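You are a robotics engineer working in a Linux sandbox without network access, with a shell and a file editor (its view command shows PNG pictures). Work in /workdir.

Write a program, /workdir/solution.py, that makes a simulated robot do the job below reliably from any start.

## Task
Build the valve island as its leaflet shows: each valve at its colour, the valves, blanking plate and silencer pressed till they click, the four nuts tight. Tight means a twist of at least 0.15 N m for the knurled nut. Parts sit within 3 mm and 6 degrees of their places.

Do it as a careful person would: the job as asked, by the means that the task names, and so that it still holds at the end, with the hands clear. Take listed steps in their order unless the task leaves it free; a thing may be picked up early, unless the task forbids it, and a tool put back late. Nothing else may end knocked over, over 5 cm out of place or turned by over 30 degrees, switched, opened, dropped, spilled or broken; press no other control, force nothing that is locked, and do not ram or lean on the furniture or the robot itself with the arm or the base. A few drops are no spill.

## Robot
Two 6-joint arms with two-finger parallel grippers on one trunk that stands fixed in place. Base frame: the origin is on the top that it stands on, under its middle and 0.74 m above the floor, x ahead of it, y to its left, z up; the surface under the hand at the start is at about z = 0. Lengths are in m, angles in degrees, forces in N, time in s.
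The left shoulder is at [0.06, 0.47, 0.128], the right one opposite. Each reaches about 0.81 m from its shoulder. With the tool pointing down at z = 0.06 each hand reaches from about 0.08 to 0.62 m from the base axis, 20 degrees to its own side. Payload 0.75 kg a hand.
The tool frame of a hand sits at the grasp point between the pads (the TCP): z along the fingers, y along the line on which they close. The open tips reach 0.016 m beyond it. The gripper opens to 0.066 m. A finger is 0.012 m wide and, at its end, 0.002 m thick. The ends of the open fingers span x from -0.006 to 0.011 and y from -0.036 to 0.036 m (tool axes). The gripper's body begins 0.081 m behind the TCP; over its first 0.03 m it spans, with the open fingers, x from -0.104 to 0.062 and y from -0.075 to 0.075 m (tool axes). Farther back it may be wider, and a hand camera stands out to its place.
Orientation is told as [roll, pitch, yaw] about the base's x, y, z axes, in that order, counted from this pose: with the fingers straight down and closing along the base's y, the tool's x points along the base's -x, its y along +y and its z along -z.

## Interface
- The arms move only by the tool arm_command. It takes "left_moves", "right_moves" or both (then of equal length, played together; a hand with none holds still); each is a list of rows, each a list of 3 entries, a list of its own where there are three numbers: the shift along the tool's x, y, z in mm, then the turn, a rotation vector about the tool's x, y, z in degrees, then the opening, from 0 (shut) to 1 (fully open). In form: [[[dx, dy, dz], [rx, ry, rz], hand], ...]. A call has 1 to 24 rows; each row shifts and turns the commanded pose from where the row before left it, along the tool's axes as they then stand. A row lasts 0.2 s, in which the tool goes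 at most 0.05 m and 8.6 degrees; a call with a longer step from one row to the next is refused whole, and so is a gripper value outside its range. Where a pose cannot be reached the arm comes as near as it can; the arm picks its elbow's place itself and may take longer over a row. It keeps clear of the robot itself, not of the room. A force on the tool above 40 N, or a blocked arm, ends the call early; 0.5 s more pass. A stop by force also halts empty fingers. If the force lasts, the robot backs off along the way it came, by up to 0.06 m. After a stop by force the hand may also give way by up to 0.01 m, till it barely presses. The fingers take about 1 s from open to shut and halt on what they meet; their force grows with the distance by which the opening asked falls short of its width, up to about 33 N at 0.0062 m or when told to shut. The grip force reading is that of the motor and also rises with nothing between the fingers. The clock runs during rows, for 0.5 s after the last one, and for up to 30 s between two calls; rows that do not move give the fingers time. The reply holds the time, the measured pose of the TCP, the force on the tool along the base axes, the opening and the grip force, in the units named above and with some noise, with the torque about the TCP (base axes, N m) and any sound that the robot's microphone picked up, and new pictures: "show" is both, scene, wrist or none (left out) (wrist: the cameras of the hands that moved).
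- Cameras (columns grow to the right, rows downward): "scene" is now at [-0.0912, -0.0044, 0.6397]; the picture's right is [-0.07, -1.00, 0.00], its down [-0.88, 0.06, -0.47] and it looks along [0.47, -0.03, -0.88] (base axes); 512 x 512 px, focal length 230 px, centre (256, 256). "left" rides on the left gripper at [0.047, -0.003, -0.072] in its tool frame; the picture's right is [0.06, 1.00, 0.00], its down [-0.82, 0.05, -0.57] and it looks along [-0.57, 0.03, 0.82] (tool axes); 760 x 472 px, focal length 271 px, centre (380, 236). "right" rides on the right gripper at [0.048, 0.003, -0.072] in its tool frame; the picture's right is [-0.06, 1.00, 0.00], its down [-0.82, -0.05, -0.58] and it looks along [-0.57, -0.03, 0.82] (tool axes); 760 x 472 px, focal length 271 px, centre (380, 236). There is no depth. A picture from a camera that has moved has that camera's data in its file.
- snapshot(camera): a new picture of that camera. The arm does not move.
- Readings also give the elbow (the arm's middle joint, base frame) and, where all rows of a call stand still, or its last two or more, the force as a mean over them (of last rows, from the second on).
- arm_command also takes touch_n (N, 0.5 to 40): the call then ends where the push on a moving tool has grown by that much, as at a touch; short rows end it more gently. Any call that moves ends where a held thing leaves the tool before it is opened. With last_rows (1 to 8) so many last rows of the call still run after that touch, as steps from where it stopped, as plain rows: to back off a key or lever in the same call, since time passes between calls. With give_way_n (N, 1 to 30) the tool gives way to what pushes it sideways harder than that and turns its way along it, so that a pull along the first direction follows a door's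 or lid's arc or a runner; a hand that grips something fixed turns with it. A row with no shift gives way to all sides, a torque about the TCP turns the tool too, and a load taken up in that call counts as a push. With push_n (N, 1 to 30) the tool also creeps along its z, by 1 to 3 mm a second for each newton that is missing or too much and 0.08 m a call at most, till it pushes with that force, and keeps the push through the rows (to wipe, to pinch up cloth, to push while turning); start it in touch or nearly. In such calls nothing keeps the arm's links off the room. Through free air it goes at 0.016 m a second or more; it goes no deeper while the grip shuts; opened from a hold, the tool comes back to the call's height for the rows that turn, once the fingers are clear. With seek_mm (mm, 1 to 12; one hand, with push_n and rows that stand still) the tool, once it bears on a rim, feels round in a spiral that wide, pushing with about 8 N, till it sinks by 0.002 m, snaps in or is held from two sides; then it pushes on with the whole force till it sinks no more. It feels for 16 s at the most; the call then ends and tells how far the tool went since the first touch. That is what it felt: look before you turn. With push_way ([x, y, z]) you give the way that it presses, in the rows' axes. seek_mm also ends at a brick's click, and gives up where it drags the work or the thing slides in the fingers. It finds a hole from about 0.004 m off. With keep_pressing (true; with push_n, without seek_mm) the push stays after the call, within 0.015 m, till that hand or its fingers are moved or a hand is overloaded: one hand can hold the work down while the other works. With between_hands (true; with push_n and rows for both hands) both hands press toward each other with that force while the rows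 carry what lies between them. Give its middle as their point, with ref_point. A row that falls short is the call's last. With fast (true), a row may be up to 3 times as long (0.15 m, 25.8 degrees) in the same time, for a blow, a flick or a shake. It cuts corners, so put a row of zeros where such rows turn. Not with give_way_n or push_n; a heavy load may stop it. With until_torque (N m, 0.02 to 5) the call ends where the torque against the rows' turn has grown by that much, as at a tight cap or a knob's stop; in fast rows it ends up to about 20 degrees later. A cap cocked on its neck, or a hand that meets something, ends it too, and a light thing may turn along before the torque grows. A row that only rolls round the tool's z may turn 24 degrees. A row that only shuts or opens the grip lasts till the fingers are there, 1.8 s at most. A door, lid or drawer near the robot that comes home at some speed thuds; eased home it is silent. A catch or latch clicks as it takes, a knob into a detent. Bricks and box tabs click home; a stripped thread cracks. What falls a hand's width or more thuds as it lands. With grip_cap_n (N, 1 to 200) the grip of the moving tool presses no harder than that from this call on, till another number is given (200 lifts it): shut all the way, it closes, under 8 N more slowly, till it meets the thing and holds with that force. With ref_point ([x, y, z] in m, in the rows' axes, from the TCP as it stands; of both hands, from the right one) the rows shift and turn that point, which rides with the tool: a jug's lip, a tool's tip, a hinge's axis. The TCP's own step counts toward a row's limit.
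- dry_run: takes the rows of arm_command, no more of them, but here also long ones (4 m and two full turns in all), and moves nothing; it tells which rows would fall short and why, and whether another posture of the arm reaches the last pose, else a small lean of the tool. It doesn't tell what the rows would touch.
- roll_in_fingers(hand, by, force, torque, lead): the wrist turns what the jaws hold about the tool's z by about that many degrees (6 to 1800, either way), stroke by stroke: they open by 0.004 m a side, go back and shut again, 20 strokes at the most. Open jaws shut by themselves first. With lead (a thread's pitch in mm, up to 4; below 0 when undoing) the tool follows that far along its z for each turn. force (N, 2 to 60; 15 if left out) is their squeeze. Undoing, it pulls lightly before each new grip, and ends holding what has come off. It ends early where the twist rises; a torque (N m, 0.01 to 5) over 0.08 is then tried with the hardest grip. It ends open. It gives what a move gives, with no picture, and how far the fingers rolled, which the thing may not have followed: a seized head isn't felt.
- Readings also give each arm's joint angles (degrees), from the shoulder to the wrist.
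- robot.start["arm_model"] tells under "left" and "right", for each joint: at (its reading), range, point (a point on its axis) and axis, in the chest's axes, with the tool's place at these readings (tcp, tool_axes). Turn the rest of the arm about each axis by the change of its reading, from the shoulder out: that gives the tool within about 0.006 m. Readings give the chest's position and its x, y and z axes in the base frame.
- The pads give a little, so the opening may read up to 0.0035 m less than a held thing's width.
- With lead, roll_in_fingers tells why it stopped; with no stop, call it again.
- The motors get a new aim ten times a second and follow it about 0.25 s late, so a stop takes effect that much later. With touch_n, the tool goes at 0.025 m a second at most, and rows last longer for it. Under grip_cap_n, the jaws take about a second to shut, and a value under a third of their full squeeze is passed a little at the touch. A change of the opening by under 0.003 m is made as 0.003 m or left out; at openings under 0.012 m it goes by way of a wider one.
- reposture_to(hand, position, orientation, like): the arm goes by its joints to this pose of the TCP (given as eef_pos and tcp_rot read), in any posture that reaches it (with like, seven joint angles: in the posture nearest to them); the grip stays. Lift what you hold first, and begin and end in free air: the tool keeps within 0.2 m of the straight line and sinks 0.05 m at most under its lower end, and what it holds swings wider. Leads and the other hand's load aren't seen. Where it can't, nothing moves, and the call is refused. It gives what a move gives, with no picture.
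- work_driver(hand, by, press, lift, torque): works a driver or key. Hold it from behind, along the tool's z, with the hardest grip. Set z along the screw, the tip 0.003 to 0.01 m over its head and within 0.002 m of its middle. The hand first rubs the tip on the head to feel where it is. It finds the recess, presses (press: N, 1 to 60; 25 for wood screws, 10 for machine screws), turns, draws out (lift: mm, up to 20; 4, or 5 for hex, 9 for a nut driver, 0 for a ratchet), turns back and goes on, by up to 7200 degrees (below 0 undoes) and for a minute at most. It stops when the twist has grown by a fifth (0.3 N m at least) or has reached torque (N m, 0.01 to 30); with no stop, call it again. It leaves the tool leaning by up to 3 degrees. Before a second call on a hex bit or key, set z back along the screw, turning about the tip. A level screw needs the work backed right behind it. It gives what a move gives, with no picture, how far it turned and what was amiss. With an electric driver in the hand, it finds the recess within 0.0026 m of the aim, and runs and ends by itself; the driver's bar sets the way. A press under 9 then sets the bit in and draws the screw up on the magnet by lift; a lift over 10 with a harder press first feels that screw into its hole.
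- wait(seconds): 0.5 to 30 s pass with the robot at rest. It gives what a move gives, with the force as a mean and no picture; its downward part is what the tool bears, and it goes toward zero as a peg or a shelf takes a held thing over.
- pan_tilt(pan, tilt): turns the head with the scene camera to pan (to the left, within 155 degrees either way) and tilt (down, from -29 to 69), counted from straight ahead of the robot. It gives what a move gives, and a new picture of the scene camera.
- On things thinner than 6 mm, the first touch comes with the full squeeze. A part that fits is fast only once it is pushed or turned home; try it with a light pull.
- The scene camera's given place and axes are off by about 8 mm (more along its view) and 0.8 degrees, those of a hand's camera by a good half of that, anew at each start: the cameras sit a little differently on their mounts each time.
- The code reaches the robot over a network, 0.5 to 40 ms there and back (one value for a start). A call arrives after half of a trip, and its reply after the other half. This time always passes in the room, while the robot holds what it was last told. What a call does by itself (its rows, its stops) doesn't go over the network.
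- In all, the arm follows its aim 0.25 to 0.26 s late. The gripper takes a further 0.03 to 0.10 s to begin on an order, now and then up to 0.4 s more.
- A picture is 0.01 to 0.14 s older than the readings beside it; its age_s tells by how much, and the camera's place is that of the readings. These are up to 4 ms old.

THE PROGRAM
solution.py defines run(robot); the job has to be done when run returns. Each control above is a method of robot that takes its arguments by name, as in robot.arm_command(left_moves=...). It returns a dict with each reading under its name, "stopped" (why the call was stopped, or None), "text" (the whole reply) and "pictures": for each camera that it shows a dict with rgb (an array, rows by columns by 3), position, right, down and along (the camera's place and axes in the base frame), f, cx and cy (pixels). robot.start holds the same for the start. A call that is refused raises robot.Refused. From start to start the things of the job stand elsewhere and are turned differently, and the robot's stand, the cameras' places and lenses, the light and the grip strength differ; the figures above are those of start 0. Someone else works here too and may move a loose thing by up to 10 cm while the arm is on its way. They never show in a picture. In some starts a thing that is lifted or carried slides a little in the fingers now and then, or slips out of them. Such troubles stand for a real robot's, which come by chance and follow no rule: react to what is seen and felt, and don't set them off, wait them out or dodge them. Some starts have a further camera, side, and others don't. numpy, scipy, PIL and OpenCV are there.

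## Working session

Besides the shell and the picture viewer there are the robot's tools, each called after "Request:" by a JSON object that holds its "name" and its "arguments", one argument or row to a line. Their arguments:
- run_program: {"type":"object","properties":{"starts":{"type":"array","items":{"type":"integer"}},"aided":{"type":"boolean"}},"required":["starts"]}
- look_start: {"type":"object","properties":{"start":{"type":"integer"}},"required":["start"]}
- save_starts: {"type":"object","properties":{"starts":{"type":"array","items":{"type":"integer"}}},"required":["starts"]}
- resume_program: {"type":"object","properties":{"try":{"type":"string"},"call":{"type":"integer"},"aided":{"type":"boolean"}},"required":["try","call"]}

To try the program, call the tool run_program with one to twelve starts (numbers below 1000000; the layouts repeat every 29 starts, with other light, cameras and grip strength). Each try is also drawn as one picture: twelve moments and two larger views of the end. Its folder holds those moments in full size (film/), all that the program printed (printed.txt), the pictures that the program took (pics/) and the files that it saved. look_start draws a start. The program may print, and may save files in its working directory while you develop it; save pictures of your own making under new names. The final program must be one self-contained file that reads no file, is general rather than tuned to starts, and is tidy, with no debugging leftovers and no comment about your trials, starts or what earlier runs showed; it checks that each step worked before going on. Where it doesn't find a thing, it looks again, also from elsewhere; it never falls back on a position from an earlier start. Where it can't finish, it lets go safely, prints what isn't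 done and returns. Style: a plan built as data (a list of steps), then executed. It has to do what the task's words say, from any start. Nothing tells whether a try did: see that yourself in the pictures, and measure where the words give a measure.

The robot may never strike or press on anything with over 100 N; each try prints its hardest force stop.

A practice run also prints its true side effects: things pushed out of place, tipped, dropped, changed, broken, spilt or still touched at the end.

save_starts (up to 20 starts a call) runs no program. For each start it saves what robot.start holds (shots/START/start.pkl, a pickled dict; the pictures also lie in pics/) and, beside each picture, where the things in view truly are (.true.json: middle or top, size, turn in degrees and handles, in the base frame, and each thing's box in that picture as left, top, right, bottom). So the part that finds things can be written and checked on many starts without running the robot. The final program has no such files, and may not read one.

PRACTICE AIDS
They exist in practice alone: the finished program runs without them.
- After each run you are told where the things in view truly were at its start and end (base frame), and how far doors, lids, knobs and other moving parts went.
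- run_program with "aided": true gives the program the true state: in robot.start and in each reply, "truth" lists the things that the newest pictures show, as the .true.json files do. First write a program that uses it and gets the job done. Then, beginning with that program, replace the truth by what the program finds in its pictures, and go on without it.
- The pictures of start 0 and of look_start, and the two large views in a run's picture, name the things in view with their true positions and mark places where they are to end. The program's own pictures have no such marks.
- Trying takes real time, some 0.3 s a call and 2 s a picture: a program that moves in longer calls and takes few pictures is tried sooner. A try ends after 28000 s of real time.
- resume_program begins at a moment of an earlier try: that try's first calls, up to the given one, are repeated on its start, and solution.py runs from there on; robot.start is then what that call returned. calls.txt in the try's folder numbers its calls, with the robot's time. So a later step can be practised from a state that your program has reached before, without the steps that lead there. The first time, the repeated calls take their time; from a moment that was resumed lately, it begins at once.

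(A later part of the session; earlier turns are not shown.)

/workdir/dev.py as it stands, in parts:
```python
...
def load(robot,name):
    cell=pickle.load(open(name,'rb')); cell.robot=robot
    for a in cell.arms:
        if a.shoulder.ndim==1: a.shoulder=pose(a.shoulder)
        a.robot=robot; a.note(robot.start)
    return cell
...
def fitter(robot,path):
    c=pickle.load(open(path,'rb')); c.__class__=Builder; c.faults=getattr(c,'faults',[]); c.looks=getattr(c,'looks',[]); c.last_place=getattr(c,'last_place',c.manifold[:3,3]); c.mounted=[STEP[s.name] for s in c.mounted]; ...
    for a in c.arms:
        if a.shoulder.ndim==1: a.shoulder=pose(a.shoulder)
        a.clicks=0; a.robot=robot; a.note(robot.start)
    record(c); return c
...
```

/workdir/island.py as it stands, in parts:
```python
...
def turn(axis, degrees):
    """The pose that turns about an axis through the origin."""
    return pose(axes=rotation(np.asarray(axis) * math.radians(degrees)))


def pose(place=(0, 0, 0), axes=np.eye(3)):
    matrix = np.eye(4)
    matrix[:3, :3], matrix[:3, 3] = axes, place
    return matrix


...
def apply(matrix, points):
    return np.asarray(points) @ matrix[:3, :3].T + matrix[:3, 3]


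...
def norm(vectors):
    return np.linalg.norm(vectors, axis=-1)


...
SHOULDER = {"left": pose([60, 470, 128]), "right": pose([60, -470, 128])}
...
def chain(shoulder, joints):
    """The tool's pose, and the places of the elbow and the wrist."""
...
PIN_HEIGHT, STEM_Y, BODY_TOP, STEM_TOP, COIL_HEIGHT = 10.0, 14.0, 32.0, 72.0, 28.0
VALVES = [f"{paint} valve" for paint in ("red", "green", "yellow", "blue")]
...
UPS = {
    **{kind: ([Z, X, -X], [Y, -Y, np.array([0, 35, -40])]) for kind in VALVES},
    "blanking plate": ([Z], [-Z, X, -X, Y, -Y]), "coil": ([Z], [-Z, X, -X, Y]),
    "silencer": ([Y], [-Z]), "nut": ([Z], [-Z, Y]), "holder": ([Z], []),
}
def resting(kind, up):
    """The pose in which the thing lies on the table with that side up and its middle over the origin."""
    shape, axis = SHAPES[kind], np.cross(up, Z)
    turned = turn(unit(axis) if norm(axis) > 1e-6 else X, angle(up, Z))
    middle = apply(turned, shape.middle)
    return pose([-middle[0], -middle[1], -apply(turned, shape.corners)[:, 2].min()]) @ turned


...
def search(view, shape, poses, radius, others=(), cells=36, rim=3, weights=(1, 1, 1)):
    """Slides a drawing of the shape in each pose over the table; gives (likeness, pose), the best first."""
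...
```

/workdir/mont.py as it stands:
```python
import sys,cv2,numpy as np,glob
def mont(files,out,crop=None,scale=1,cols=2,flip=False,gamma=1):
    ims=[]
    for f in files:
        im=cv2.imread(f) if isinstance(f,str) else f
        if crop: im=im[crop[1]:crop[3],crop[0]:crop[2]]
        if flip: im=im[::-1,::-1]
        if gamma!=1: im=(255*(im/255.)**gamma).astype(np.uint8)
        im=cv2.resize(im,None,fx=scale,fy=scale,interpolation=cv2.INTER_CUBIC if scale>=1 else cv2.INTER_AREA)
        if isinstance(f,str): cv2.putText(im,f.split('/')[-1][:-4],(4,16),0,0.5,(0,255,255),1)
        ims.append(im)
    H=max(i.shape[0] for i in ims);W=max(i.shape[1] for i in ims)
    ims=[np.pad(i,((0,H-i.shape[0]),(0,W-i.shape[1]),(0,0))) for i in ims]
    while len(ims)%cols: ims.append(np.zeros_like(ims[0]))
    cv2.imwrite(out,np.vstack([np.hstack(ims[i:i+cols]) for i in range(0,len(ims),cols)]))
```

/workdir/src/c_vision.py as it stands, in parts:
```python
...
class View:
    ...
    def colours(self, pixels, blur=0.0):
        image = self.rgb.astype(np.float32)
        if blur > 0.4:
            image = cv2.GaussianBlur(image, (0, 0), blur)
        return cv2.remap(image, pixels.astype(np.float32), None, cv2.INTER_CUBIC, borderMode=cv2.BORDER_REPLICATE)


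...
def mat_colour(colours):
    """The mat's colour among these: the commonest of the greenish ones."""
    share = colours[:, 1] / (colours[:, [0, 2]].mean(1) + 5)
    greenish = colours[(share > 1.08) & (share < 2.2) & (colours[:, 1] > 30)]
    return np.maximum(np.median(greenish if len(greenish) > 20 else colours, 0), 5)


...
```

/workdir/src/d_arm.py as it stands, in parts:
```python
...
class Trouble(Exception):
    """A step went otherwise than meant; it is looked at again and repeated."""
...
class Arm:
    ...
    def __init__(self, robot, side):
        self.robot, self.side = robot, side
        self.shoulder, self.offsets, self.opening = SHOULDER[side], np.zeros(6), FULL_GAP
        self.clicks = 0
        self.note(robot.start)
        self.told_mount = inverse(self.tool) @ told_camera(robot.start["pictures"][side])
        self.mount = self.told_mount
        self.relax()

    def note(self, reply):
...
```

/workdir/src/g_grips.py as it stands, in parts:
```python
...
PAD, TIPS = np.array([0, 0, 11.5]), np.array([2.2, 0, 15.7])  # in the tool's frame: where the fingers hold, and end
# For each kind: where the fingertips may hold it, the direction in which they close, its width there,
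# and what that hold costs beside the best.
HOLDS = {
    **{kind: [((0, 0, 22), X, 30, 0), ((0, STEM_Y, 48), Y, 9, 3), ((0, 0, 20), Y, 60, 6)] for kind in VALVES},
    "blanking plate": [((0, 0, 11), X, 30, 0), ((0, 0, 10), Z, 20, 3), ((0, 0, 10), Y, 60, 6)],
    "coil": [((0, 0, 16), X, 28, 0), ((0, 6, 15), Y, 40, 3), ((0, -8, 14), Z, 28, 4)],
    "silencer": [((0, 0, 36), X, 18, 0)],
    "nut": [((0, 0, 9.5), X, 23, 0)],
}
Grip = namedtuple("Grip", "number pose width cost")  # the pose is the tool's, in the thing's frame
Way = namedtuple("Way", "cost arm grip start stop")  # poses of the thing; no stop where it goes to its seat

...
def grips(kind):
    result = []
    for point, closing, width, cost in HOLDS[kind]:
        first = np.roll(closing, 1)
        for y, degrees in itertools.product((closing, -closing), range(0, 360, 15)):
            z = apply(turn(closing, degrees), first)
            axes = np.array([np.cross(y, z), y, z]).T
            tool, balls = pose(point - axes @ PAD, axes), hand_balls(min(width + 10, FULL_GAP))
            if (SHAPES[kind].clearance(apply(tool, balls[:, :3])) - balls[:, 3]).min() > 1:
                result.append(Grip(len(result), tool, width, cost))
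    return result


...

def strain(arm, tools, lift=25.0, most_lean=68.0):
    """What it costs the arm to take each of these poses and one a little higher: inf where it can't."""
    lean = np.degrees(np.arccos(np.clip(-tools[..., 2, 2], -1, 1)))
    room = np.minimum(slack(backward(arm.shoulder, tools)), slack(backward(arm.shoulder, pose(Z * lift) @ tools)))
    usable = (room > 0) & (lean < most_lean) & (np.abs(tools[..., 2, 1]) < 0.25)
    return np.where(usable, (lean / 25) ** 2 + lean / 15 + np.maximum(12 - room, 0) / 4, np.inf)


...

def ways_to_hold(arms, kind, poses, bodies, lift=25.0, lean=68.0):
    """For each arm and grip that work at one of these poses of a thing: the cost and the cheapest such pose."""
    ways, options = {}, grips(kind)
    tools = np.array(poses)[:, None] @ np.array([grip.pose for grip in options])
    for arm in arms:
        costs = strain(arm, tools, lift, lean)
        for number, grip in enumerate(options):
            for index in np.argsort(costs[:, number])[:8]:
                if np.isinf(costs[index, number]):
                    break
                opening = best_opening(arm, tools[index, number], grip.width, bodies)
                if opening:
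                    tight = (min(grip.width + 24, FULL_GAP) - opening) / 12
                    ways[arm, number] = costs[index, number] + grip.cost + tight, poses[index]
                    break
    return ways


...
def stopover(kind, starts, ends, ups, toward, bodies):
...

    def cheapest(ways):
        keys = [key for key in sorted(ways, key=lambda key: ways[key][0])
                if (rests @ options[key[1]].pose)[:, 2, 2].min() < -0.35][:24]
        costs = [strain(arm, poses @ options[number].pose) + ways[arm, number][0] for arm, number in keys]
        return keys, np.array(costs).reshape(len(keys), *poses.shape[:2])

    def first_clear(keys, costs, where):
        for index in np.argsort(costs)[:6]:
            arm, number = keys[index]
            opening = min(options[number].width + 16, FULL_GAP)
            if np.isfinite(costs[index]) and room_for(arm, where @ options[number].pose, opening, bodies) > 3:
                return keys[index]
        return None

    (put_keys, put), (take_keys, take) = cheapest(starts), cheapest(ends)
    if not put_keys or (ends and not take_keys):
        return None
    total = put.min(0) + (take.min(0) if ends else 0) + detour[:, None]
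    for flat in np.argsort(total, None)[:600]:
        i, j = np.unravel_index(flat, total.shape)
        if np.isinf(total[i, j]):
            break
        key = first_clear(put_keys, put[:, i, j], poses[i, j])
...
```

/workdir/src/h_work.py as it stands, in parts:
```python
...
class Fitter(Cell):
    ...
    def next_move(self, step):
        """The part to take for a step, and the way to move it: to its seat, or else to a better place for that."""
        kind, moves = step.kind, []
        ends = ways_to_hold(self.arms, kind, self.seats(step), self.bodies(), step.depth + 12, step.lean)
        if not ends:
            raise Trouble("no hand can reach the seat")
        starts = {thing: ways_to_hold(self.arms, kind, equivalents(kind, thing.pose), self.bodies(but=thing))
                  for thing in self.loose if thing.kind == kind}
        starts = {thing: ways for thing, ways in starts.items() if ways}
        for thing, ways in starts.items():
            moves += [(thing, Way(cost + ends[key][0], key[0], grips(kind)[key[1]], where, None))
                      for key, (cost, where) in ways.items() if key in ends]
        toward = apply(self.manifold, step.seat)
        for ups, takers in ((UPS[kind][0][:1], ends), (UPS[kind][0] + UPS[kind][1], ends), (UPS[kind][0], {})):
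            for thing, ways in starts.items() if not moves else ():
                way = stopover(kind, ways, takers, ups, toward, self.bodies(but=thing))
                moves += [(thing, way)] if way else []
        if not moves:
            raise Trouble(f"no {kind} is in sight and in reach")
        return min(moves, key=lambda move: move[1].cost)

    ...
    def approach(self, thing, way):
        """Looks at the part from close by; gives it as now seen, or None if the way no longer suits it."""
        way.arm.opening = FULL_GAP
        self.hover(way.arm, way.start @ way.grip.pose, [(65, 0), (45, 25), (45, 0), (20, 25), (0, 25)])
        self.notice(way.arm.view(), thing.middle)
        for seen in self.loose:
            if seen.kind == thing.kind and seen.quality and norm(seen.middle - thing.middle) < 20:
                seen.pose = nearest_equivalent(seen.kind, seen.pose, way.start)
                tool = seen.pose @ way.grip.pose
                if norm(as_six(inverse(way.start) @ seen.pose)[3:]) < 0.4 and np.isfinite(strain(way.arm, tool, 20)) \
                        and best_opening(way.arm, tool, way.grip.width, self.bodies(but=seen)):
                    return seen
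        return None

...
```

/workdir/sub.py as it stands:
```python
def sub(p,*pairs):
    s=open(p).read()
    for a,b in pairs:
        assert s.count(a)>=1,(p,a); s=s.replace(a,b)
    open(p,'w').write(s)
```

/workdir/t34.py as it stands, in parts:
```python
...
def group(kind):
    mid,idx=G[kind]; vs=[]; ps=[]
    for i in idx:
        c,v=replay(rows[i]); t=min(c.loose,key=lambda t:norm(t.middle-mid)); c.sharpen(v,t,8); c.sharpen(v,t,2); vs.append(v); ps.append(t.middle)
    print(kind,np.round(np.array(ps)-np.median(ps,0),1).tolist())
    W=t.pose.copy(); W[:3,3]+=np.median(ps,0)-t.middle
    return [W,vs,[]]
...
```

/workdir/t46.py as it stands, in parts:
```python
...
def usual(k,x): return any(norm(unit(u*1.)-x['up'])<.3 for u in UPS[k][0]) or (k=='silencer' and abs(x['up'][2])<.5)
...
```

Request:
{"name": "run_program", "arguments": {
  "starts": [7]
}}

```text
start 7: the program ran to its end; ended at 34 s after 904 calls; force stops 0; side effects: none; picture: runs/040_start7/film.png
truly, at the start (base frame, m): valve manifold middle [0.3, -0.118, 0.025], turned -86.0 degrees; solenoid coil middle [0.162, -0.151, 0.014], turned -62.0 degrees; solenoid coil middle [0.417, -0.137, 0.014], turned 5.0 degrees; solenoid coil middle [0.205, -0.461, 0.014], turned 37.0 degrees; solenoid coil middle [0.426, -0.505, 0.014], turned 90.0 degrees; red valve middle [0.363, 0.307, 0.015], turned -94.0 degrees; knurled nut middle [0.45, 0.219, 0.007], turned 160.0 degrees; green valve middle [0.137, 0.093, 0.015], turned -51.0 degrees; knurled nut middle [0.377, 0.191, 0.007], turned -112.0 degrees; yellow valve middle [0.096, 0.189, 0.015], turned 50.0 degrees; blue valve middle [0.291, 0.162, 0.015], turned 124.0 degrees; knurled nut middle [0.367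, 0.465, 0.007], turned -67.0 degrees; silencer middle [0.32, -0.415, 0.009], turned -121.0 degrees; blanking plate middle [0.202, -0.33, 0.01], turned 83.0 degrees; valve island leaflet middle [0.587, -0.127, 0.133], turned -79.0 degrees; silencer holder middle [0.38, -0.405, 0.009], turned -90.0 degrees
truly, at the end (base frame, m): valve manifold middle [0.3, -0.118, 0.025], turned -86.0 degrees; solenoid coil middle [0.162, -0.151, 0.014], turned -62.0 degrees; solenoid coil middle [0.417, -0.137, 0.014], turned 5.0 degrees; solenoid coil middle [0.205, -0.461, 0.014], turned 37.0 degrees; solenoid coil middle [0.426, -0.505, 0.014], turned 90.0 degrees; red valve middle [0.363, 0.307, 0.015], turned -94.0 degrees; knurled nut middle [0.45, 0.219, 0.007], turned 160.0 degrees; green valve middle [0.137, 0.093, 0.015], turned -51.0 degrees; knurled nut middle [0.377, 0.191, 0.007], turned -112.0 degrees; yellow valve middle [0.096, 0.189, 0.015], turned 50.0 degrees; knurled nut middle [0.484, 0.317, 0.007], turned -112.0 degrees; blue valve middle [0.291, 0.162, 0.015], turned 124.0 degrees; knurled nut middle [0.367, 0.465, 0.007], turned -67.0 degrees; silencer middle [0.32, -0.415, 0.009], turned -121.0 degrees; blanking plate middle [0.202, -0.33, 0.01], turned 83.0 degrees; silencer holder middle [0.38, -0.405, 0.009], turned -90.0 degrees
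10 right hand would fall short: row 2 (row 2: the arm would meet the robot's body; short by 0.039 m and 0.0 degrees; no clear posture reaches the last pose from here; it does with the tool turned by [-12.0, -3.0, -8.0] degrees about the base axes)
54 every row is in reach
41 every row is in reach
54 every row is in reach
66 every row is in reach
13 every row is in reach
47 every row is in reach
```

```bash
cd /workdir && cat > t50.py <<'E'
from dev import *
import re,collections
rows=pickle.load(open('runs/040_start7/dry.pkl','rb'))
print(collections.Counter(re.sub(r'-?[\d.]+','#',r[3])[:130] for r in rows).most_common(12))
bad=np.array(['would meet' in r[3] for r in rows]); ok=np.array(['every row' in r[3] for r in rows]); cl=np.array([r[2] for r in rows])
for lo in range(-5,80,5): m=(cl>=lo)&(cl<lo+5); print(lo,(m&ok).sum(),(m&bad).sum(),(m&~ok&~bad).sum())
for r in sorted([r for r,b in zip(rows,bad) if b],key=lambda r:-r[2])[:25]:
    print(round(r[2]),np.degrees(r[0]).round(),(r[1][:3,3]-[60,-470,0]).round(),r[1][:3,0].round(2),r[1][:3,2].round(2),re.search(r'short by [\d.]+ m and [\d.]+',r[3]).group(0))
E
python t50.py
```

```text
[('every row is in reach', 720), ('right hand would fall short: row #, # (row #: joint # at its end (# is at the shoulder); short by # m and # degrees; another postu', 107), ("right hand would fall short: row # (row #: the arm would meet the robot's body; short by # m and # degrees; no clear posture reach", 64), ('right hand would fall short: row #, # (row #: joint # at its end (# is at the shoulder); short by # m and # degrees; no clear post', 6), ("right hand would fall short: row # (row #: the arm would meet the robot's body; short by # m and # degrees; another posture of the", 2), ("right hand would fall short: row #, # (row #: the arm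 would meet the robot's body; short by # m and # degrees; another posture of ", 1)]
-5 23 24 8
0 26 13 9
5 39 16 4
10 34 8 10
15 40 4 8
20 50 1 10
25 42 0 6
30 29 1 10
35 46 0 7
40 34 0 2
45 38 0 8
50 42 0 6
55 40 0 2
60 24 0 5
65 34 0 2
70 15 0 2
75 26 0 1
30 [157.   1. 133. -37.  79. -15.] [-138.  187.   80.] [0.75 0.02 0.66] [ 0.6   0.38 -0.7 ] short by 0.149 m and 61.0
22 [-14. -23. 144.   5.  76. -46.] [136. -17.  83.] [-0.85 -0.51  0.15] [-0.26  0.15 -0.95] short by 0.005 m and 0.0
19 [ 10. -16. 145.  -3.  68. -73.] [150.  16.  53.] [-0.07 -0.99  0.12] [-0.27 -0.1  -0.96] short by 0.016 m and 0.0
17 [ 71. -28. 144.  14.  76.  45.] [  0. 147.  98.] [-0.89 -0.34  0.31] [-0.29 -0.12 -0.95] short by 0.005 m and 0.0
17 [ 84. -22. 149.  -4.  65. -32.] [ 26. 141.  53.] [ 0.46 -0.87  0.2 ] [ 0.03 -0.21 -0.98] short by 0.023 m and 0.0
16 [-14. -23. 153.   6.  54. -56.] [155. -21.  36.] [-0.78 -0.63 -0.02] [-0.05  0.1  -0.99] short by 0.01 m and 0.0
14 [ 99.  -8. 146. -13.  67. -20.] [ 18. 141.  32.] [ 0.54 -0.71  0.46] [ 0.26 -0.38 -0.89] short by 0.067 m and 0.0
13 [ 14. -10. 148.   3.  56. -62.] [154.  49.  17.] [-0.26 -0.96  0.07] [-0.24 -0.01 -0.97] short by 0.032 m and 0.0
13 [128. -17. 151. -23.  56.  88.] [-45. 164.  35.] [-0.53 -0.81 -0.27] [ 0.34  0.09 -0.94] short by 0.012 m and 0.0
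13 [-11. -23. 147.  -6.  67. 117.] [144. -47.  65.] [ 0.56  0.81 -0.16] [-0.19 -0.06 -0.98] short by 0.023 m and 0.0
13 [ 81. -16. 151.  16.  58.  69.] [-24. 151.  30.] [-0.96 -0.01  0.27] [-0.26 -0.17 -0.95] short by 0.062 m and 0.0
12 [  15.  -19.  142.    6.   88. -162.] [99. 48. 97.] [ 0.86 -0.1  -0.51] [-0.51 -0.04 -0.86] short by 0.005 m and 0.0
12 [ 64.  -3. 143.  26.  84.  34.] [-28. 142.  70.] [-0.67 -0.13  0.73] [-0.66 -0.36 -0.66] short by 0.03 m and 0.0
10 [-25. -13. 148.  21.  69.  38.] [144.   7.  47.] [-0.21  0.84  0.49] [-0.2   0.46 -0.87] short by 0.046 m and 0.0
10 [  3. -24. 146.   2.  73.  71.] [137.  13.  76.] [-0.34  0.93  0.11] [-0.25  0.02 -0.97] short by 0.021 m and 0.0
10 [108.   2. 147. -28.  67. 121.] [ 43. 147.  19.] [-0.83 -0.2  -0.52] [ 0.56 -0.34 -0.76] short by 0.039 m and 0.0
9 [-30.  -4. 135.   3.  85.  51.] [134. -65.  71.] [-0.03  0.91  0.4 ] [-0.48  0.34 -0.81] short by 0.013 m and 0.0
9 [-24. -16. 151.   1.  49.  74.] [159. -67.  21.] [0.15 0.99 0.04] [-0.06  0.05 -1.  ] short by 0.032 m and 0.0
8 [ 63.  -1. 147.  30.  77.  32.] [-36. 141.  47.] [-0.67 -0.08  0.74] [-0.69 -0.28 -0.66] short by 0.054 m and 0.0
8 [ 80.   1. 149.  37.  69.  -2.] [-90. 141.  32.] [-0.31 -0.69  0.65] [-0.64 -0.35 -0.69] short by 0.047 m and 0.0
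8 [-38. -20. 149.  -3.  57. -43.] [ 124. -110.   42.] [-0.99 -0.11  0.1 ] [-0.1   0.03 -0.99] short by 0.012 m and 0.0
7 [ 73. -18. 156.  32.  38. 105.] [ -8. 200.  22.] [-0.5   0.8   0.34] [-0.28  0.22 -0.93] short by 0.01 m and 0.0
7 [  27.  -22.  145.   -1.   71. -103.] [132.  64.  70.] [ 0.64 -0.77 -0.04] [-0.21 -0.12 -0.97] short by 0.023 m and 0.0
7 [-48. -13. 139.   3.  83. -58.] [100. -93.  82.] [-0.95 -0.2   0.22] [-0.29  0.4  -0.87] short by 0.007 m and 0.0
5 [ 31.  -3. 154. -43.  61. 151.] [171. -38.  22.] [-0.02  0.74 -0.68] [ 0.04 -0.67 -0.74] short by 0.042 m and 0.0
```

```bash
cd /workdir && cat > t51.py <<'E'
from dev import *
import re
rows=[r for r in pickle.load(open('runs/040_start7/dry.pkl','rb')) if 'every row' in r[3] or ('would meet' in r[3] and 'row 2 (' in r[3])]
bad=np.array(['would meet' in r[3] for r in rows])
S=SHOULDER['right']
F=[]
for q,tool,cl,t in rows:
    T,e,w=chain(S,q); ax=lambda p: norm((p-S[:3,3])[...,:2])
    def seg(p,a,b):
        s=np.clip((p-a)@(b-a)/((b-a)@(b-a)),0,1); return norm(p-a-s[...,None]*(b-a))
    f={'cl':cl}
    for z in (0,-50,-90,-130,-200):
        p=apply(T,[0,0,z]); f[f'ax{z}']=ax(p); f[f'sh{z}']=norm(p-S[:3,3])
    for x in (-80,-40,0,40,62):
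      for y in (0,40,56,75):
        for z in (-50,-81,-111,-150):
            p=apply(T,[[x,y,z],[x,-y,z]]); f[f'P{x},{y},{z}']=ax(p).min()
    F.append(f)
keys=list(F[0]); M=np.array([[f[k] for k in keys] for f in F])
res=[]
for i,k in enumerate(keys):
    thr=M[bad,i].max(); res.append(((M[~bad,i]<=thr).sum(),k,thr))
print(bad.sum(),(~bad).sum()); print(sorted(res)[:12])
i=keys.index(sorted(res)[0][1])
res=[]
for i in range(len(keys)):
  for j in range(i):
    best=None
    for ti in np.unique(M[bad,i])[::2]:
        rest=bad&(M[:,i]>ti); tj=M[rest,j].max() if rest.any() else -1
        lost=((M[~bad,i]<=ti)|(M[~bad,j]<=tj)).sum()
        if best is None or lost<best[0]: best=(lost,keys[i],round(ti),keys[j],round(tj))
    res.append(best)
print(sorted(res)[:10])
E
python t51.py
```

```text
66 720
[(np.int64(174), 'cl', np.float64(21.540647317076697)), (np.int64(217), 'P0,0,-81', np.float64(198.23730040918778)), (np.int64(243), 'P0,0,-50', np.float64(200.40817047756119)), (np.int64(243), 'ax-50', np.float64(200.40817047756119)), (np.int64(243), 'sh-90', np.float64(205.61747653065396)), (np.int64(248), 'P0,40,-81', np.float64(179.98874746425722)), (np.int64(249), 'sh-50', np.float64(205.45953499042514)), (np.int64(253), 'ax-90', np.float64(204.95506913189027)), (np.int64(261), 'P0,40,-50', np.float64(181.1722225419339)), (np.int64(265), 'P0,56,-81', np.float64(173.82493306790366)), (np.int64(280), 'P-40,0,-50', np.float64(213.91897979829884)), (np.int64(281), 'P0,56,-50', np.float64(175.35748870239516))]
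[(np.int64(102), 'P0,40,-50', 143, 'cl', 9), (np.int64(112), 'P0,56,-50', 134, 'cl', 9), (np.int64(120), 'P0,0,-50', 173, 'cl', 9), (np.int64(120), 'P40,56,-50', 109, 'cl', 13), (np.int64(120), 'ax-50', 173, 'cl', 9), (np.int64(121), 'P40,75,-50', 90, 'cl', 14), (np.int64(122), 'P-40,56,-111', 128, 'ax-50', 178), (np.int64(122), 'P0,0,-50', 178, 'P-40,56,-111', 128), (np.int64(123), 'P0,40,-81', 141, 'cl', 14), (np.int64(125), 'P40,56,-81', 116, 'cl', 13)]
```

```bash
cd /workdir && grep -h "heard\|left the tool" runs/039*/out.txt | grep -v "   push" | sed -E 's/time_s: [0-9.]+ \| //; s/\(\[.*//; s/row [0-9]+/row N/' | cut -c1-150 | sort | uniq -c | sort -rn; sh show.sh 039_start4 "STEP red valve" 22 | cut -c1-220;  sh show.sh 039_start4 "STEP yellow nut" 75 | grep -v identify | cut -c1-220
```

```text
     24    ! heard: snap 
      3    ! stopped in row N (right hand): the held thing left the tool; the commanded pose is now the measured one 
      2 TROUBLE yellow nut the right arm was stopped: stopped in row N (right hand): the held thing left the tool; the commanded pose is now the measured one
      2    ! heard: snap | stopped in row N (right hand): the force on the tool passed its limit at 44 N (the readings are from after the stop); the commanded
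      1    ! stopped in row N (left hand): the held thing left the tool; the commanded pose is now the measured one 
      1    ! heard: snap | stopped in row N (right hand): the force on the tool passed its limit at 47 N (the readings are from after the stop); the commanded
      1    ! heard: snap | stopped in row N (right hand): the force on the tool passed its limit at 45 N (the readings are from after the stop); the commanded
      1    ! heard: snap | stopped in row N (right hand): the force on the tool passed its limit at 43 N (the readings are from after the stop); the commanded
      1    ! heard: snap | stopped in row N (right hand): the force on the tool passed its limit at 41 N (the readings are from after the stop); the commanded
      1    ! heard: snap | stopped in row N (right hand): the force on the tool passed its limit at 40 N (the readings are from after the stop); the commanded
#21 STEP red valve
#22 identify [275 265 0] red valve [275 267 15] [1 8.6] 0.69
 identify [238 180 0] nut [238 181 7] [1 7.2] 0.9
move red valve [275 267 15] left 19.4 9 lean 45 [195 -50 0]
#24 near 0.66 [-0.1 0.2 -0.2 0.3 -0.4 -0.4]
#25 gripped 0.71 219 [-0.2 0.3 0 0.4 0.5 0.1]
#26 slid? 0.3 0.34 [-16.8 0.3 -3.1 0 24.9 -1.5] held 0.3 121 [-0.2 -0.4 0.3 -0.7 0.1 -0.7]
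TROUBLE red valve the red valve can't be made out in the fingers
#28 identify [194 -69 0] red valve [191 -68 15] [1 8.8] 0.77
move red valve [191 -68 15] left 16.5 9 lean 45 [195 -100 0]
#30 near 0.79 [0 0.5 0.3 0.5 -0.1 -0.2]
#31 gripped 0.82 47 [-0.7 0.3 -0.4 0.1 0.7 -0.5]
#32 slid? 0.67 0.68 [-0.1 -0.1 0.3 -0.2 0.2 -0.3] held 0.67 70 [-0.1 -0.1 0.3 -0.2 0.1 -0.2]
move red valve [197 -101 36] right 0.0 30 lean 0 None
#33 identify [234 -92 0] blanking plate [218 -82 30] [0 -0.1] 0.15
#34 near 0.72 [0 -0.3 0 -0.2 0.1 0.5]
#35 gripped 0.73 145 [1.1 0.1 -0.5 0.1 0 -0.1]
#36 held 0.81 227 [-0.1 0 0.1 0 0.1 0.1] island 0.65 117 [0.2 0.9 -0.1 0.4 0.2 -0.6] rel [-1.5 -1.6 15.9 -0.4 -0.3 0.4]
#37 held 0.81 227 [0 0 0.1 0 0.1 0.1] island 0.62 87 [0.1 0.2 -0.3 0.9 0.2 -0.1] rel [-0.8 -0.2 -0.1 -0.3 0.2 0.1]
 lowered [-0.1 -1.4 1.6 -0.7 0 0]
 ! 271.4 | heard: snap ([334.8, -206.5, 65.0], [-6.8, -6.9, 32.7], 29.4)
 pressed [0.2 -3.8 -3.3 -2.2 -0.8 0.1]
#158 STEP yellow nut
move nut [376 214 7] left 2.6 23 lean 0 [195 75 0]
#161 near 0.85 [0.5 -0.2 -0.2 0 0 -0.1]
#162 gripped 0.84 85 [0.1 0 -0.3 -0.1 0 0]
#163 slid? 0.07 0.88 [0 -0.3 -5.1 -0.4 0.1 0] held 0.88 89 [0 -0.3 -5.1 -0.4 0.1 0]
move nut [195 76 7] right 0.0 23 lean 0 None
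#165 near 0.89 [-0.1 -0.3 -0.3 0 0 0.1]
#166 gripped 0.78 73 [-0.3 -0.1 0.1 -0.1 0.1 0]
#167 held 0.91 88 [0 0.1 0.3 -0.3 0 0] island 0.53 315 [-0.1 3.8 -0.6 2.9 0.1 0] rel [-1.1 1.5 17.1 -3.1 0.3 0.4]
#168 held 0.93 90 [0 0.1 0.1 0 0 0] island 0.44 220 [0 -3.2 0.1 -0.6 0 0]
TROUBLE yellow nut the manifold is no longer where it was
move nut [218 -154 7] right 0.0 23 lean 0 None
#172 near 0.9 [-0.1 0.1 -0.1 -0.1 0 0]
#173 gripped 0.83 77 [1 -0.1 -0.1 -0.2 0 0]
#174 held 0.9 90 [0 0.2 0.3 -0.2 0 0] island 0.48 258 [0 1.2 -0.7 3.4 0 0]
TROUBLE yellow nut the manifold is no longer where it was
move nut [220 -149 7] right 1.2 23 lean 0 None
#178 near 0.95 [0 0 -0.1 -0.1 0 0]
#179 gripped 0.85 80 [0.9 -0.1 -0.1 -0.1 0 0]
 ! 1516.0 | stopped in row 7 (right hand): the held thing left the tool ([235.4, -136.9, 126.1], [1.9, 3.4, 1.5], 0.0)
TROUBLE yellow nut the right arm was stopped: stopped in row 7 (right hand): the held thing left the tool
move nut [484 386 7] left 3.9 23 lean 0 [195 75 0]
#183 near 0.84 [0.2 0.2 -0.1 -0.1 0 0]
#184 gripped 0.84 85 [1 -0.2 -0.4 0 0 0]
#185 held 0.96 99 [0 -0.2 -0.2 -0.1 0 0]
move nut [195 77 7] right 0.0 23 lean 0 None
#187 near 0.85 [0.2 -0.5 -0.2 0.1 0 -0.1]
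#188 gripped 0.82 78 [0.8 -0.2 -0.2 0 0 0]
#189 held 0.93 91 [0 0.1 0.4 -0.2 0 0] island 0.49 264 [0.2 1.4 -1 3.6 -0.1 0]
TROUBLE yellow nut the manifold is no longer where it was
move nut [217 -153 7] right 0.0 23 lean 0 None
#193 near 0.88 [0.3 0.2 -0.1 -0.1 0 0]
#194 gripped 0.81 76 [1 -0.2 0.1 -0.1 0 0]
 ! 1651.1 | stopped in row 7 (right hand): the held thing left the tool ([240.3, -139.3, 126.0], [-2.8, -3.0, -1.9], 0.0)
TROUBLE yellow nut the right arm was stopped: stopped in row 7 (right hand): the held thing left the tool
move nut [241 -259 7] right 0.0 23 lean 0 None
#198 near 0.88 [-0.2 0 0 -0.1 0 0]
#199 gripped 0.8 74 [-0.1 -0.3 0 -0.2 0 0]
#200 held 0.91 95 [0 0.1 0.3 -0.1 0 0] island 0.47 255 [-0.1 1.1 -0.5 3.4 -0.1 0]
TROUBLE yellow nut the manifold is no longer where it was
#201 MARK yellow_nut 1728.2
STEP blue nut
move nut [220 -151 7] right 1.2 23 lean 0 None
#204 near 0.91 [0.2 -0.1 0 -0.2 0 0]
#205 gripped 0.86 79 [1.1 -0.3 -0.1 -0.1 0 0]
#206 held 0.94 96 [0 0.1 0.3 -0.1 0 0] island 0.49 263 [-0.1 1.1 -0.7 3.5 0 -0.1]
TROUBLE blue nut the manifold is no longer where it was
move nut [192 -76 7] right 0.0 23 lean 0 None
#210 near 0.91 [0.2 -0.2 0 -0.1 0 0]
#211 gripped 0.89 83 [0.6 -0.1 -0.1 -0.1 0 0]
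#212 held 0.95 98 [0 0.1 0.2 -0.1 0 0] island 0.51 279 [-0.1 0.8 -0.9 3.5 0 0] rel [0 6.8 17.6 -3.6 0.2 0.1]
#213 held 0.93 96 [0 0.5 0 0.2 0 0] island 0.23 122 [0.3 0.6 -0.6 0 -0.2 -0.1]
TROUBLE blue nut the manifold is no longer where it was
move nut [193 -78 7] right 0.0 23 lean 0 None
#217 near 0.87 [0.2 -0.3 -0.1 -0.1 0 0]
#218 gripped 0.86 81 [0.4 -0.1 0 -0.2 0 0]
#219 held 0.95 98 [0 0.2 0.4 -0.1 0.1 0] island 0.39 207 [0.3 -0.8 -0.3 2.3 -0.1 0]
TROUBLE blue nut the manifold is no longer where it was
move nut [194 -76 7] right 0.0 23 lean 0 None
#223 near 0.89 [0.1 0.1 -0.1 -0.1 0 0]
```

```bash
cd /workdir && sh show.sh 039_start6 "STEP green valve" 60 | grep -v identify | cut -c1-220;  sh show.sh 039_start6 "STEP yellow nut" 25 | grep -v identify | cut -c1-320; sh show.sh 039_start6 "STEP blue nut" 20 | grep -v identify | cut -c1-320
```

```text
#32 STEP green valve
move green valve [197 84 15] left 26.1 60 lean 60 None
#35 near 0.59 [-0.2 1.7 2.8 1.4 0 0]
#36 gripped 0.6 55 [0.3 7 -0.6 6.8 0 -0.2]
TROUBLE green valve the part can't be taken there as it lies in the fingers
move green valve [194 73 36] left 3.9 30 lean 15 None
#40 near 0.64 [0.2 -1.4 -0.3 0 0 0.2]
#41 gripped 0.6 85 [0.6 -0.2 -1.3 0.6 0 -0.4]
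#42 slid? 0.63 0.57 [-1.4 5.6 6.2 3.5 1 0.6] held 0.63 92 [0.4 0.4 0.7 0.2 -0.4 -0.2] island 0.79 151 [0.4 -0.4 0.5 -0.6 -0.2 0] rel [2.1 -2.4 16.4 0.7 -0.2 -0.2]
#43 slid? 0.75 0.75 [0.1 0.2 0.6 -0.3 -0.1 0.1] held 0.75 110 [0 0.6 0.6 0.5 0 0.2] island 0.81 127 [0 0.6 -0.1 0.2 -0.2 0] rel [0.1 0.9 2.2 -0.3 0 0.3]
#44 slid? 0.76 0.41 [-0.2 5.2 5.6 3.2 0.3 -0.1] held 0.76 111 [0 0.1 0.1 0.1 0 0.1] island 0.8 125 [0.1 -0.1 0.2 0.2 -0.2 0] rel [0.4 0.6 0.2 0.2 -0.1 0]
 lowered [-0.2 0 6.8 0.6 -0.7 0.3]
 lowered [0.4 0.4 6.8 1 -0.9 0.2]
#45 slid? 0.78 0.48 [-0.3 5.4 6.1 3.1 0.3 -0.3] held 0.78 114 [0 -0.2 0.1 -0.4 0 0.1] island 0.83 134 [0.2 -0.3 0.2 0.2 -0.2 -0.1] rel [-0.7 -0.7 1.6 0.2 -0.4 0.7]
#46 slid? 0.79 0.79 [0 0 0 0 0 0] held 0.79 115 [0 0 0 0 0 0] island 0.82 129 [-0.3 0.5 -0.2 0.2 -0.2 0.1] rel [0.1 -0.2 0.9 0 0.1 -0.2]
 lowered [1 0.8 7.4 0.7 -0.8 -0.1]
 lowered [1.2 1.2 7.5 0.9 -1.1 0]
 ! 342.4 | the left tool went since the first touch: [-0.0003, 0.0003, -0.0065] | stopped in row 5 (left hand): it sank and bears again, or is held from two sides ([379.3, 85.8, 66.1], [-1.7, 3.3, 2.2], 29.3)
 felt [0.8 1 1 1.4 -1.3 0]
 pressed [1.4 3.1 -1.4 2.9 -2.1 0]
#47 island 0.77 243 [0.4 -0.9 0.1 -0.8 0 -0.1]
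 sits 0.66 37 [0.3 0.4 0 0 0 0]
#48 island 0.82 335 [-0.6 -0.2 -0.2 -0.4 -0.1 0]
#49 island 0.83 339 [0.1 0.1 -0.2 -0.4 0 0]
#50 island 0.82 328 [0.3 -0.2 0 -0.5 -0.1 0]
MARK green_valve 400.7
STEP yellow valve
move yellow valve [244 439 15] left 24.6 9 lean 15 [298 198 15]
#54 near 0.75 [-0.1 0 -0.4 -0.1 0.1 0.1]
#55 gripped 0.83 64 [-0.2 -0.1 -0.1 0.1 0.4 0.1]
#56 held 0.9 84 [0.1 0 0 -0.1 -0.2 0]
move yellow valve [270 175 15] right 19.9 9 lean 60 None
#58 near 0.66 [-0.1 4.5 1.4 7.7 0.1 -0.1]
#59 gripped 0.55 17 [-0.2 2.3 -1.6 1.9 0.2 -0.2]
#60 held 0.82 86 [0.1 0.1 -0.1 0.1 0 0.1] island 0.77 210 [-0.2 0.8 0 0.3 0.1 0.1] rel [1.2 0.3 12.6 -0.4 -0.6 -0.1]
#61 held 0.83 87 [0 0 -0.1 0 0.1 0.1] island 0.71 178 [0 -0.1 -0.2 0.3 -0.1 0] rel [0.8 0.6 -0.8 0.2 0 0.3]
#62 held 0.85 89 [0 0 -0.1 0 0 0.1] island 0.75 186 [0.1 0.5 -0.3 0.4 -0.1 -0.1] rel [-0.2 -0.5 0.1 0 0.1 0.3]
 lowered [-2.1 2.3 2.1 0.7 1 -0.4]
 pressed [-22 3.6 -0.3 2.8 6 -0.5]
#63 island 0.77 310 [-0.4 -0.2 0.4 0.1 0.2 0.2]
 sits 0.74 35 [-0.2 0.1 0.2 0 -0.5 0.4]
#64 island 0.76 355 [0.2 -0.8 -0.1 -0.1 -0.1 -0.1]
#65 island 0.77 343 [0 -0.1 -0.4 -0.1 -0.1 0]
#66 island 0.76 351 [0.1 0.1 -0.2 -0.2 -0.1 0]
MARK yellow_valve 548.1
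STEP blue valve
move blue valve [138 296 15] left 24.0 60 lean 0 [127 256 15]
#71 near 0.88 [-0.3 0.1 0.2 -0.1 0.2 -0.1]
#170 STEP yellow nut
move nut [234 293 7] left 0.0 23 lean 0 None
#172 near 0.86 [-0.1 -0.1 -0.1 0.1 0 0]
#173 gripped 0.83 76 [0.6 0.9 0.3 -0.1 0.1 0]
#174 held 0.92 92 [0 -0.1 -0.1 -0.1 -0.1 0] island 0.6 336 [-0.2 0.5 -0.5 0.5 -0.2 -0.1] rel [-1.2 0.6 18.1 -0.7 0.1 0.1]
#175 held 0.94 94 [0 0.1 0.2 0.1 0 0] island 0.57 284 [-0.1 0 -0.3 0.4 -0.2 0] rel [0 -0.2 -0.2 0 0.4 0]
 lowered [0.2 2.1 8 0.4 -0.1 0]
 strokes 0.06/-0.01 0.92/0.04 1.78/0.01 2.63/0.02 3.5/0.0 4.36/-0.05 5.22/0.0
 ! 1728.5 | stopped in row 4 (left hand): the held thing left the tool ([386.6, 25.5, 117.6], [-2.9, 2.5, -0.8], 0.0)
 strokes 5.39/0.04
TROUBLE yellow nut the fingers don't hold the nut as they should
move nut [514 212 7] left 4.4 23 lean 15 [445 250 0]
#179 near 0.91 [-0.2 -0.1 -0.1 0 0 0]
#180 gripped 0.8 65 [1.4 -0.2 0.4 0.1 0 0]
#181 held 0.95 82 [0 0 -0.2 0 0 0]
move nut [444 251 7] left 0.0 23 lean 0 None
#183 near 0.9 [0 -0.2 -0.3 0.1 0.1 -5]
#184 gripped 0.82 78 [0.3 0 -0.4 0 0.1 0]
#185 held 0.91 93 [0 -0.2 -0.4 0 0 0] island 0.62 336 [0.4 0.1 -0.2 0.4 -0.2 0] rel [1.4 -0.5 18.9 -0.5 0.1 0]
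#186 held 0.84 86 [0 0.3 0.4 0.2 0 0] island 0.57 294 [-0.2 0 -0.2 0.5 -0.3 0] rel [-0.1 0.1 -0.3 0 0.3 0.2]
 lowered [0 1 15.6 0.3 0 0.3]
#187 held 0.92 94 [0 -0.1 -0.1 -0.1 0 0] island 0.59 319 [0 0 -0.3 0.4 -0.2 0] rel [-0.3 0.7 10.2 0.2 -0.1 0.3]
#253 STEP blue nut
move nut [271 32 7] right 2.1 23 lean 0 None
#256 near 0.89 [-0.1 -0.1 -0.1 0 0 0]
#257 gripped 0.87 84 [-0.3 -0.2 0.5 -0.2 0 0]
#258 slid? 0.78 0.77 [0 -0.5 -2.8 3.9 0 0] held 0.78 79 [0 -0.1 -1.8 1.2 0 0] island 0.5 172 [-0.2 -1 0.3 0.6 -0.1 -0.2] rel [0.9 1.8 10.2 0.3 0.5 -0.4]
#259 slid? 0.74 0.79 [-0.1 -1.1 -1.6 -0.1 0 0] held 0.74 75 [0 -0.5 -0.7 -0.2 0 0] island 0.52 166 [0 1.1 1.1 1.1 0 0.3] rel [-1.3 -1.6 -2.1 -0.8 0.3 0.2]
#260 held 0.8 81 [0 -0.3 -0.4 0.2 0 0] island 0.5 167 [0.1 -0.5 0.8 0.9 0 0] rel [-0.3 -0.6 0.2 0.4 0 -0.1]
 lowered [0.4 0.6 6.7 1.3 0.2 -0.3]
 strokes 0.87/-0.04 1.75/-0.05 2.62/-0.05
 ! 2771.0 | stopped in row 3 (right hand): the held thing left the tool ([391.3, -11.1, 128.8], [-3.4, -6.7, -2.7], 0.0)
TROUBLE blue nut the fingers don't hold the nut as they should
```

```bash
cd /workdir && python - <<'E'
from sub import sub
sub('src/g_grips.py',
('''# For each kind: where the fingertips may hold it, the direction in which they close, its width there,
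# and what that hold costs beside the best.
HOLDS = {
    **{kind: [((0, 0, 22), X, 30, 0), ((0, STEM_Y, 48), Y, 9, 3), ((0, 0, 20), Y, 60, 6)] for kind in VALVES},
    "blanking plate": [((0, 0, 11), X, 30, 0), ((0, 0, 10), Z, 20, 3), ((0, 0, 10), Y, 60, 6)],
    "coil": [((0, 0, 16), X, 28, 0), ((0, 6, 15), Y, 40, 3), ((0, -8, 14), Z, 28, 4)],
    "silencer": [((0, 0, 36), X, 18, 0)],
    "nut": [((0, 0, 9.5), X, 23, 0)],
}
Grip = namedtuple("Grip", "number pose width cost")  # the pose is the tool's, in the thing's frame
''','''TAKING_LEAN, PUTTING_LEAN = 47, 68  # how far the hand may lean to take a thing from the table, and to put it down
# For each kind: where the fingertips may hold it, the direction in which they close, its width there,
# what that hold costs beside the best, and whether it is steady enough for mounting.
HOLDS = {
    **{kind: [((0, 0, 22), X, 30, 0, True), ((0, STEM_Y, 48), Y, 9, 3, False), ((0, 0, 20), Y, 60, 6, False)]
       for kind in VALVES},
    "blanking plate": [((0, 0, 11), X, 30, 0, True), ((0, 0, 10), Z, 20, 3, False), ((0, 0, 10), Y, 60, 6, True)],
    "coil": [((0, 0, 16), X, 28, 0, True), ((0, 6, 15), Y, 40, 3, False), ((0, -8, 14), Z, 28, 4, False)],
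    "silencer": [((0, 0, 36), X, 18, 0, True)],
    "nut": [((0, 0, 9.5), X, 23, 0, True)],
}
Grip = namedtuple("Grip", "number pose width cost steady")  # the pose is the tool's, in the thing's frame
'''),
('for point, closing, width, cost in HOLDS[kind]:','for point, closing, width, cost, steady in HOLDS[kind]:'),
('Grip(len(result), tool, width, cost))','Grip(len(result), tool, width, cost, steady))'),
('def strain(arm, tools, lift=25.0, most_lean=68.0):','def strain(arm, tools, lift=25.0, most_lean=PUTTING_LEAN):'),
('''    return np.where(usable, (lean / 25) ** 2 + lean / 15 + np.maximum(12 - room, 0) / 4, np.inf)
''','''    hemmed = np.maximum(235 - norm((tools @ [0, 0, -60, 1] - arm.shoulder[:, 3])[..., :2]), 0) / 8
    failed = sum(6 * (norm((tools - tool)[..., :3, 3]) < 40) * (norm((tools - tool)[..., :3, :3]).max(-1) < 0.3)
                 for tool in arm.failures)
    return np.where(usable, (lean / 25) ** 2 + lean / 15 + np.maximum(12 - room, 0) / 4 + hemmed + failed, np.inf)
'''),
('def ways_to_hold(arms, kind, poses, bodies, lift=25.0, lean=68.0):','def ways_to_hold(arms, kind, poses, bodies, lift=25.0, lean=TAKING_LEAN):'),
('''    def cheapest(ways):
        keys = [key for key in sorted(ways, key=lambda key: ways[key][0])
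                if (rests @ options[key[1]].pose)[:, 2, 2].min() < -0.35][:24]
        costs = [strain(arm, poses @ options[number].pose) + ways[arm, number][0] for arm, number in keys]
''','''    def cheapest(ways, lean):
        keys = [key for key in sorted(ways, key=lambda key: ways[key][0])
                if (rests @ options[key[1]].pose)[:, 2, 2].min() < -math.cos(math.radians(lean))][:24]
        costs = [strain(arm, poses @ options[number].pose, 25, lean) + ways[arm, number][0] for arm, number in keys]
'''),
('cheapest(starts), cheapest(ends)','cheapest(starts, PUTTING_LEAN), cheapest(ends, TAKING_LEAN)'),
)
sub('src/d_arm.py',('''        self.clicks = 0
        self.note(robot.start)''','''        self.clicks, self.failures = 0, []
        self.note(robot.start)'''))
sub('src/h_work.py',
('''        if not ends:
            raise Trouble("no hand can reach the seat")''','''        ends = {key: way for key, way in ends.items() if grips(kind)[key[1]].steady}
        if not ends:
            raise Trouble("no hand can reach the seat")'''),
('''        toward = apply(self.manifold, step.seat)
        for ups, takers in ((UPS[kind][0][:1], ends), (UPS[kind][0] + UPS[kind][1], ends), (UPS[kind][0], {})):
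''','''        toward, (usual, odd) = apply(self.manifold, step.seat), UPS[kind]
        upright = [pose([250, 0, 0]) @ turn(Z, yaw) @ resting(kind, usual[0]) for yaw in range(0, 360, 20)]
        turners = {} if moves else ways_to_hold(self.arms, kind, upright, [], lean=PUTTING_LEAN)
        for ups, takers in ((usual[:1], ends), (usual, turners), (usual + odd, turners), (usual + odd, {})):
'''),
("np.isfinite(strain(way.arm, tool, 20))","np.isfinite(strain(way.arm, tool, 20, TAKING_LEAN + 5))"),
)
sub('src/c_vision.py',("    share = colours[:, 1] / (colours[:, [0, 2]].mean(1) + 5)","    share = colours[:, 1] / np.maximum(colours[:, [0, 2]].mean(1) + 5, 1)"))
sub('dev.py',("        a.clicks=0; a.robot=robot","        a.clicks=0; a.failures=getattr(a,'failures',[]); a.robot=robot"))
E
sh build.sh; cat t49.py | head -30; python - <<'E'
import pickle
for n in ('wide.pkl','wide0.pkl','cands0.pkl'):
    d=pickle.load(open('/workdir/'+n,'rb')); print(n,type(d),len(d))
E
grep -l survey t*.py
```

```text
from isl import *
V=island_views(RUNS)[int(sys.argv[1])::2]
def old(c,v,car): return fit(v,c.island,[3,3,3,1,1,1],(12,8,5,3,2),car)
def new(loose,ranges,faint=False):
    def f(c,v,car):
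        e=visible_edges(v,c.island,car,faint)
        if faint: e=e._replace(change=e.change*0)
        w=sweep(v,c.manifold,e,pose(c.manifold[:3,3]),lattice(6,.7,X,Y),Z,(-1,-.5,0,.5,1))
        return fit(v,Body(c.island.shape,w),loose,ranges,car)
    return f
test('old',old,V)
test('sweep',new([1,1,1,.2,.2,.5],(4,3,2)),V)
test('sweep tight',new([1,1,.3,.05,.05,.5],(3,2,2)),V)
test('sweep faint',new([1,1,.3,.05,.05,.5],(3,2,2),True),V)
wide.pkl <class 'dict'> 2
wide0.pkl <class 'dict'> 3
cands0.pkl <class 'list'> 95
```

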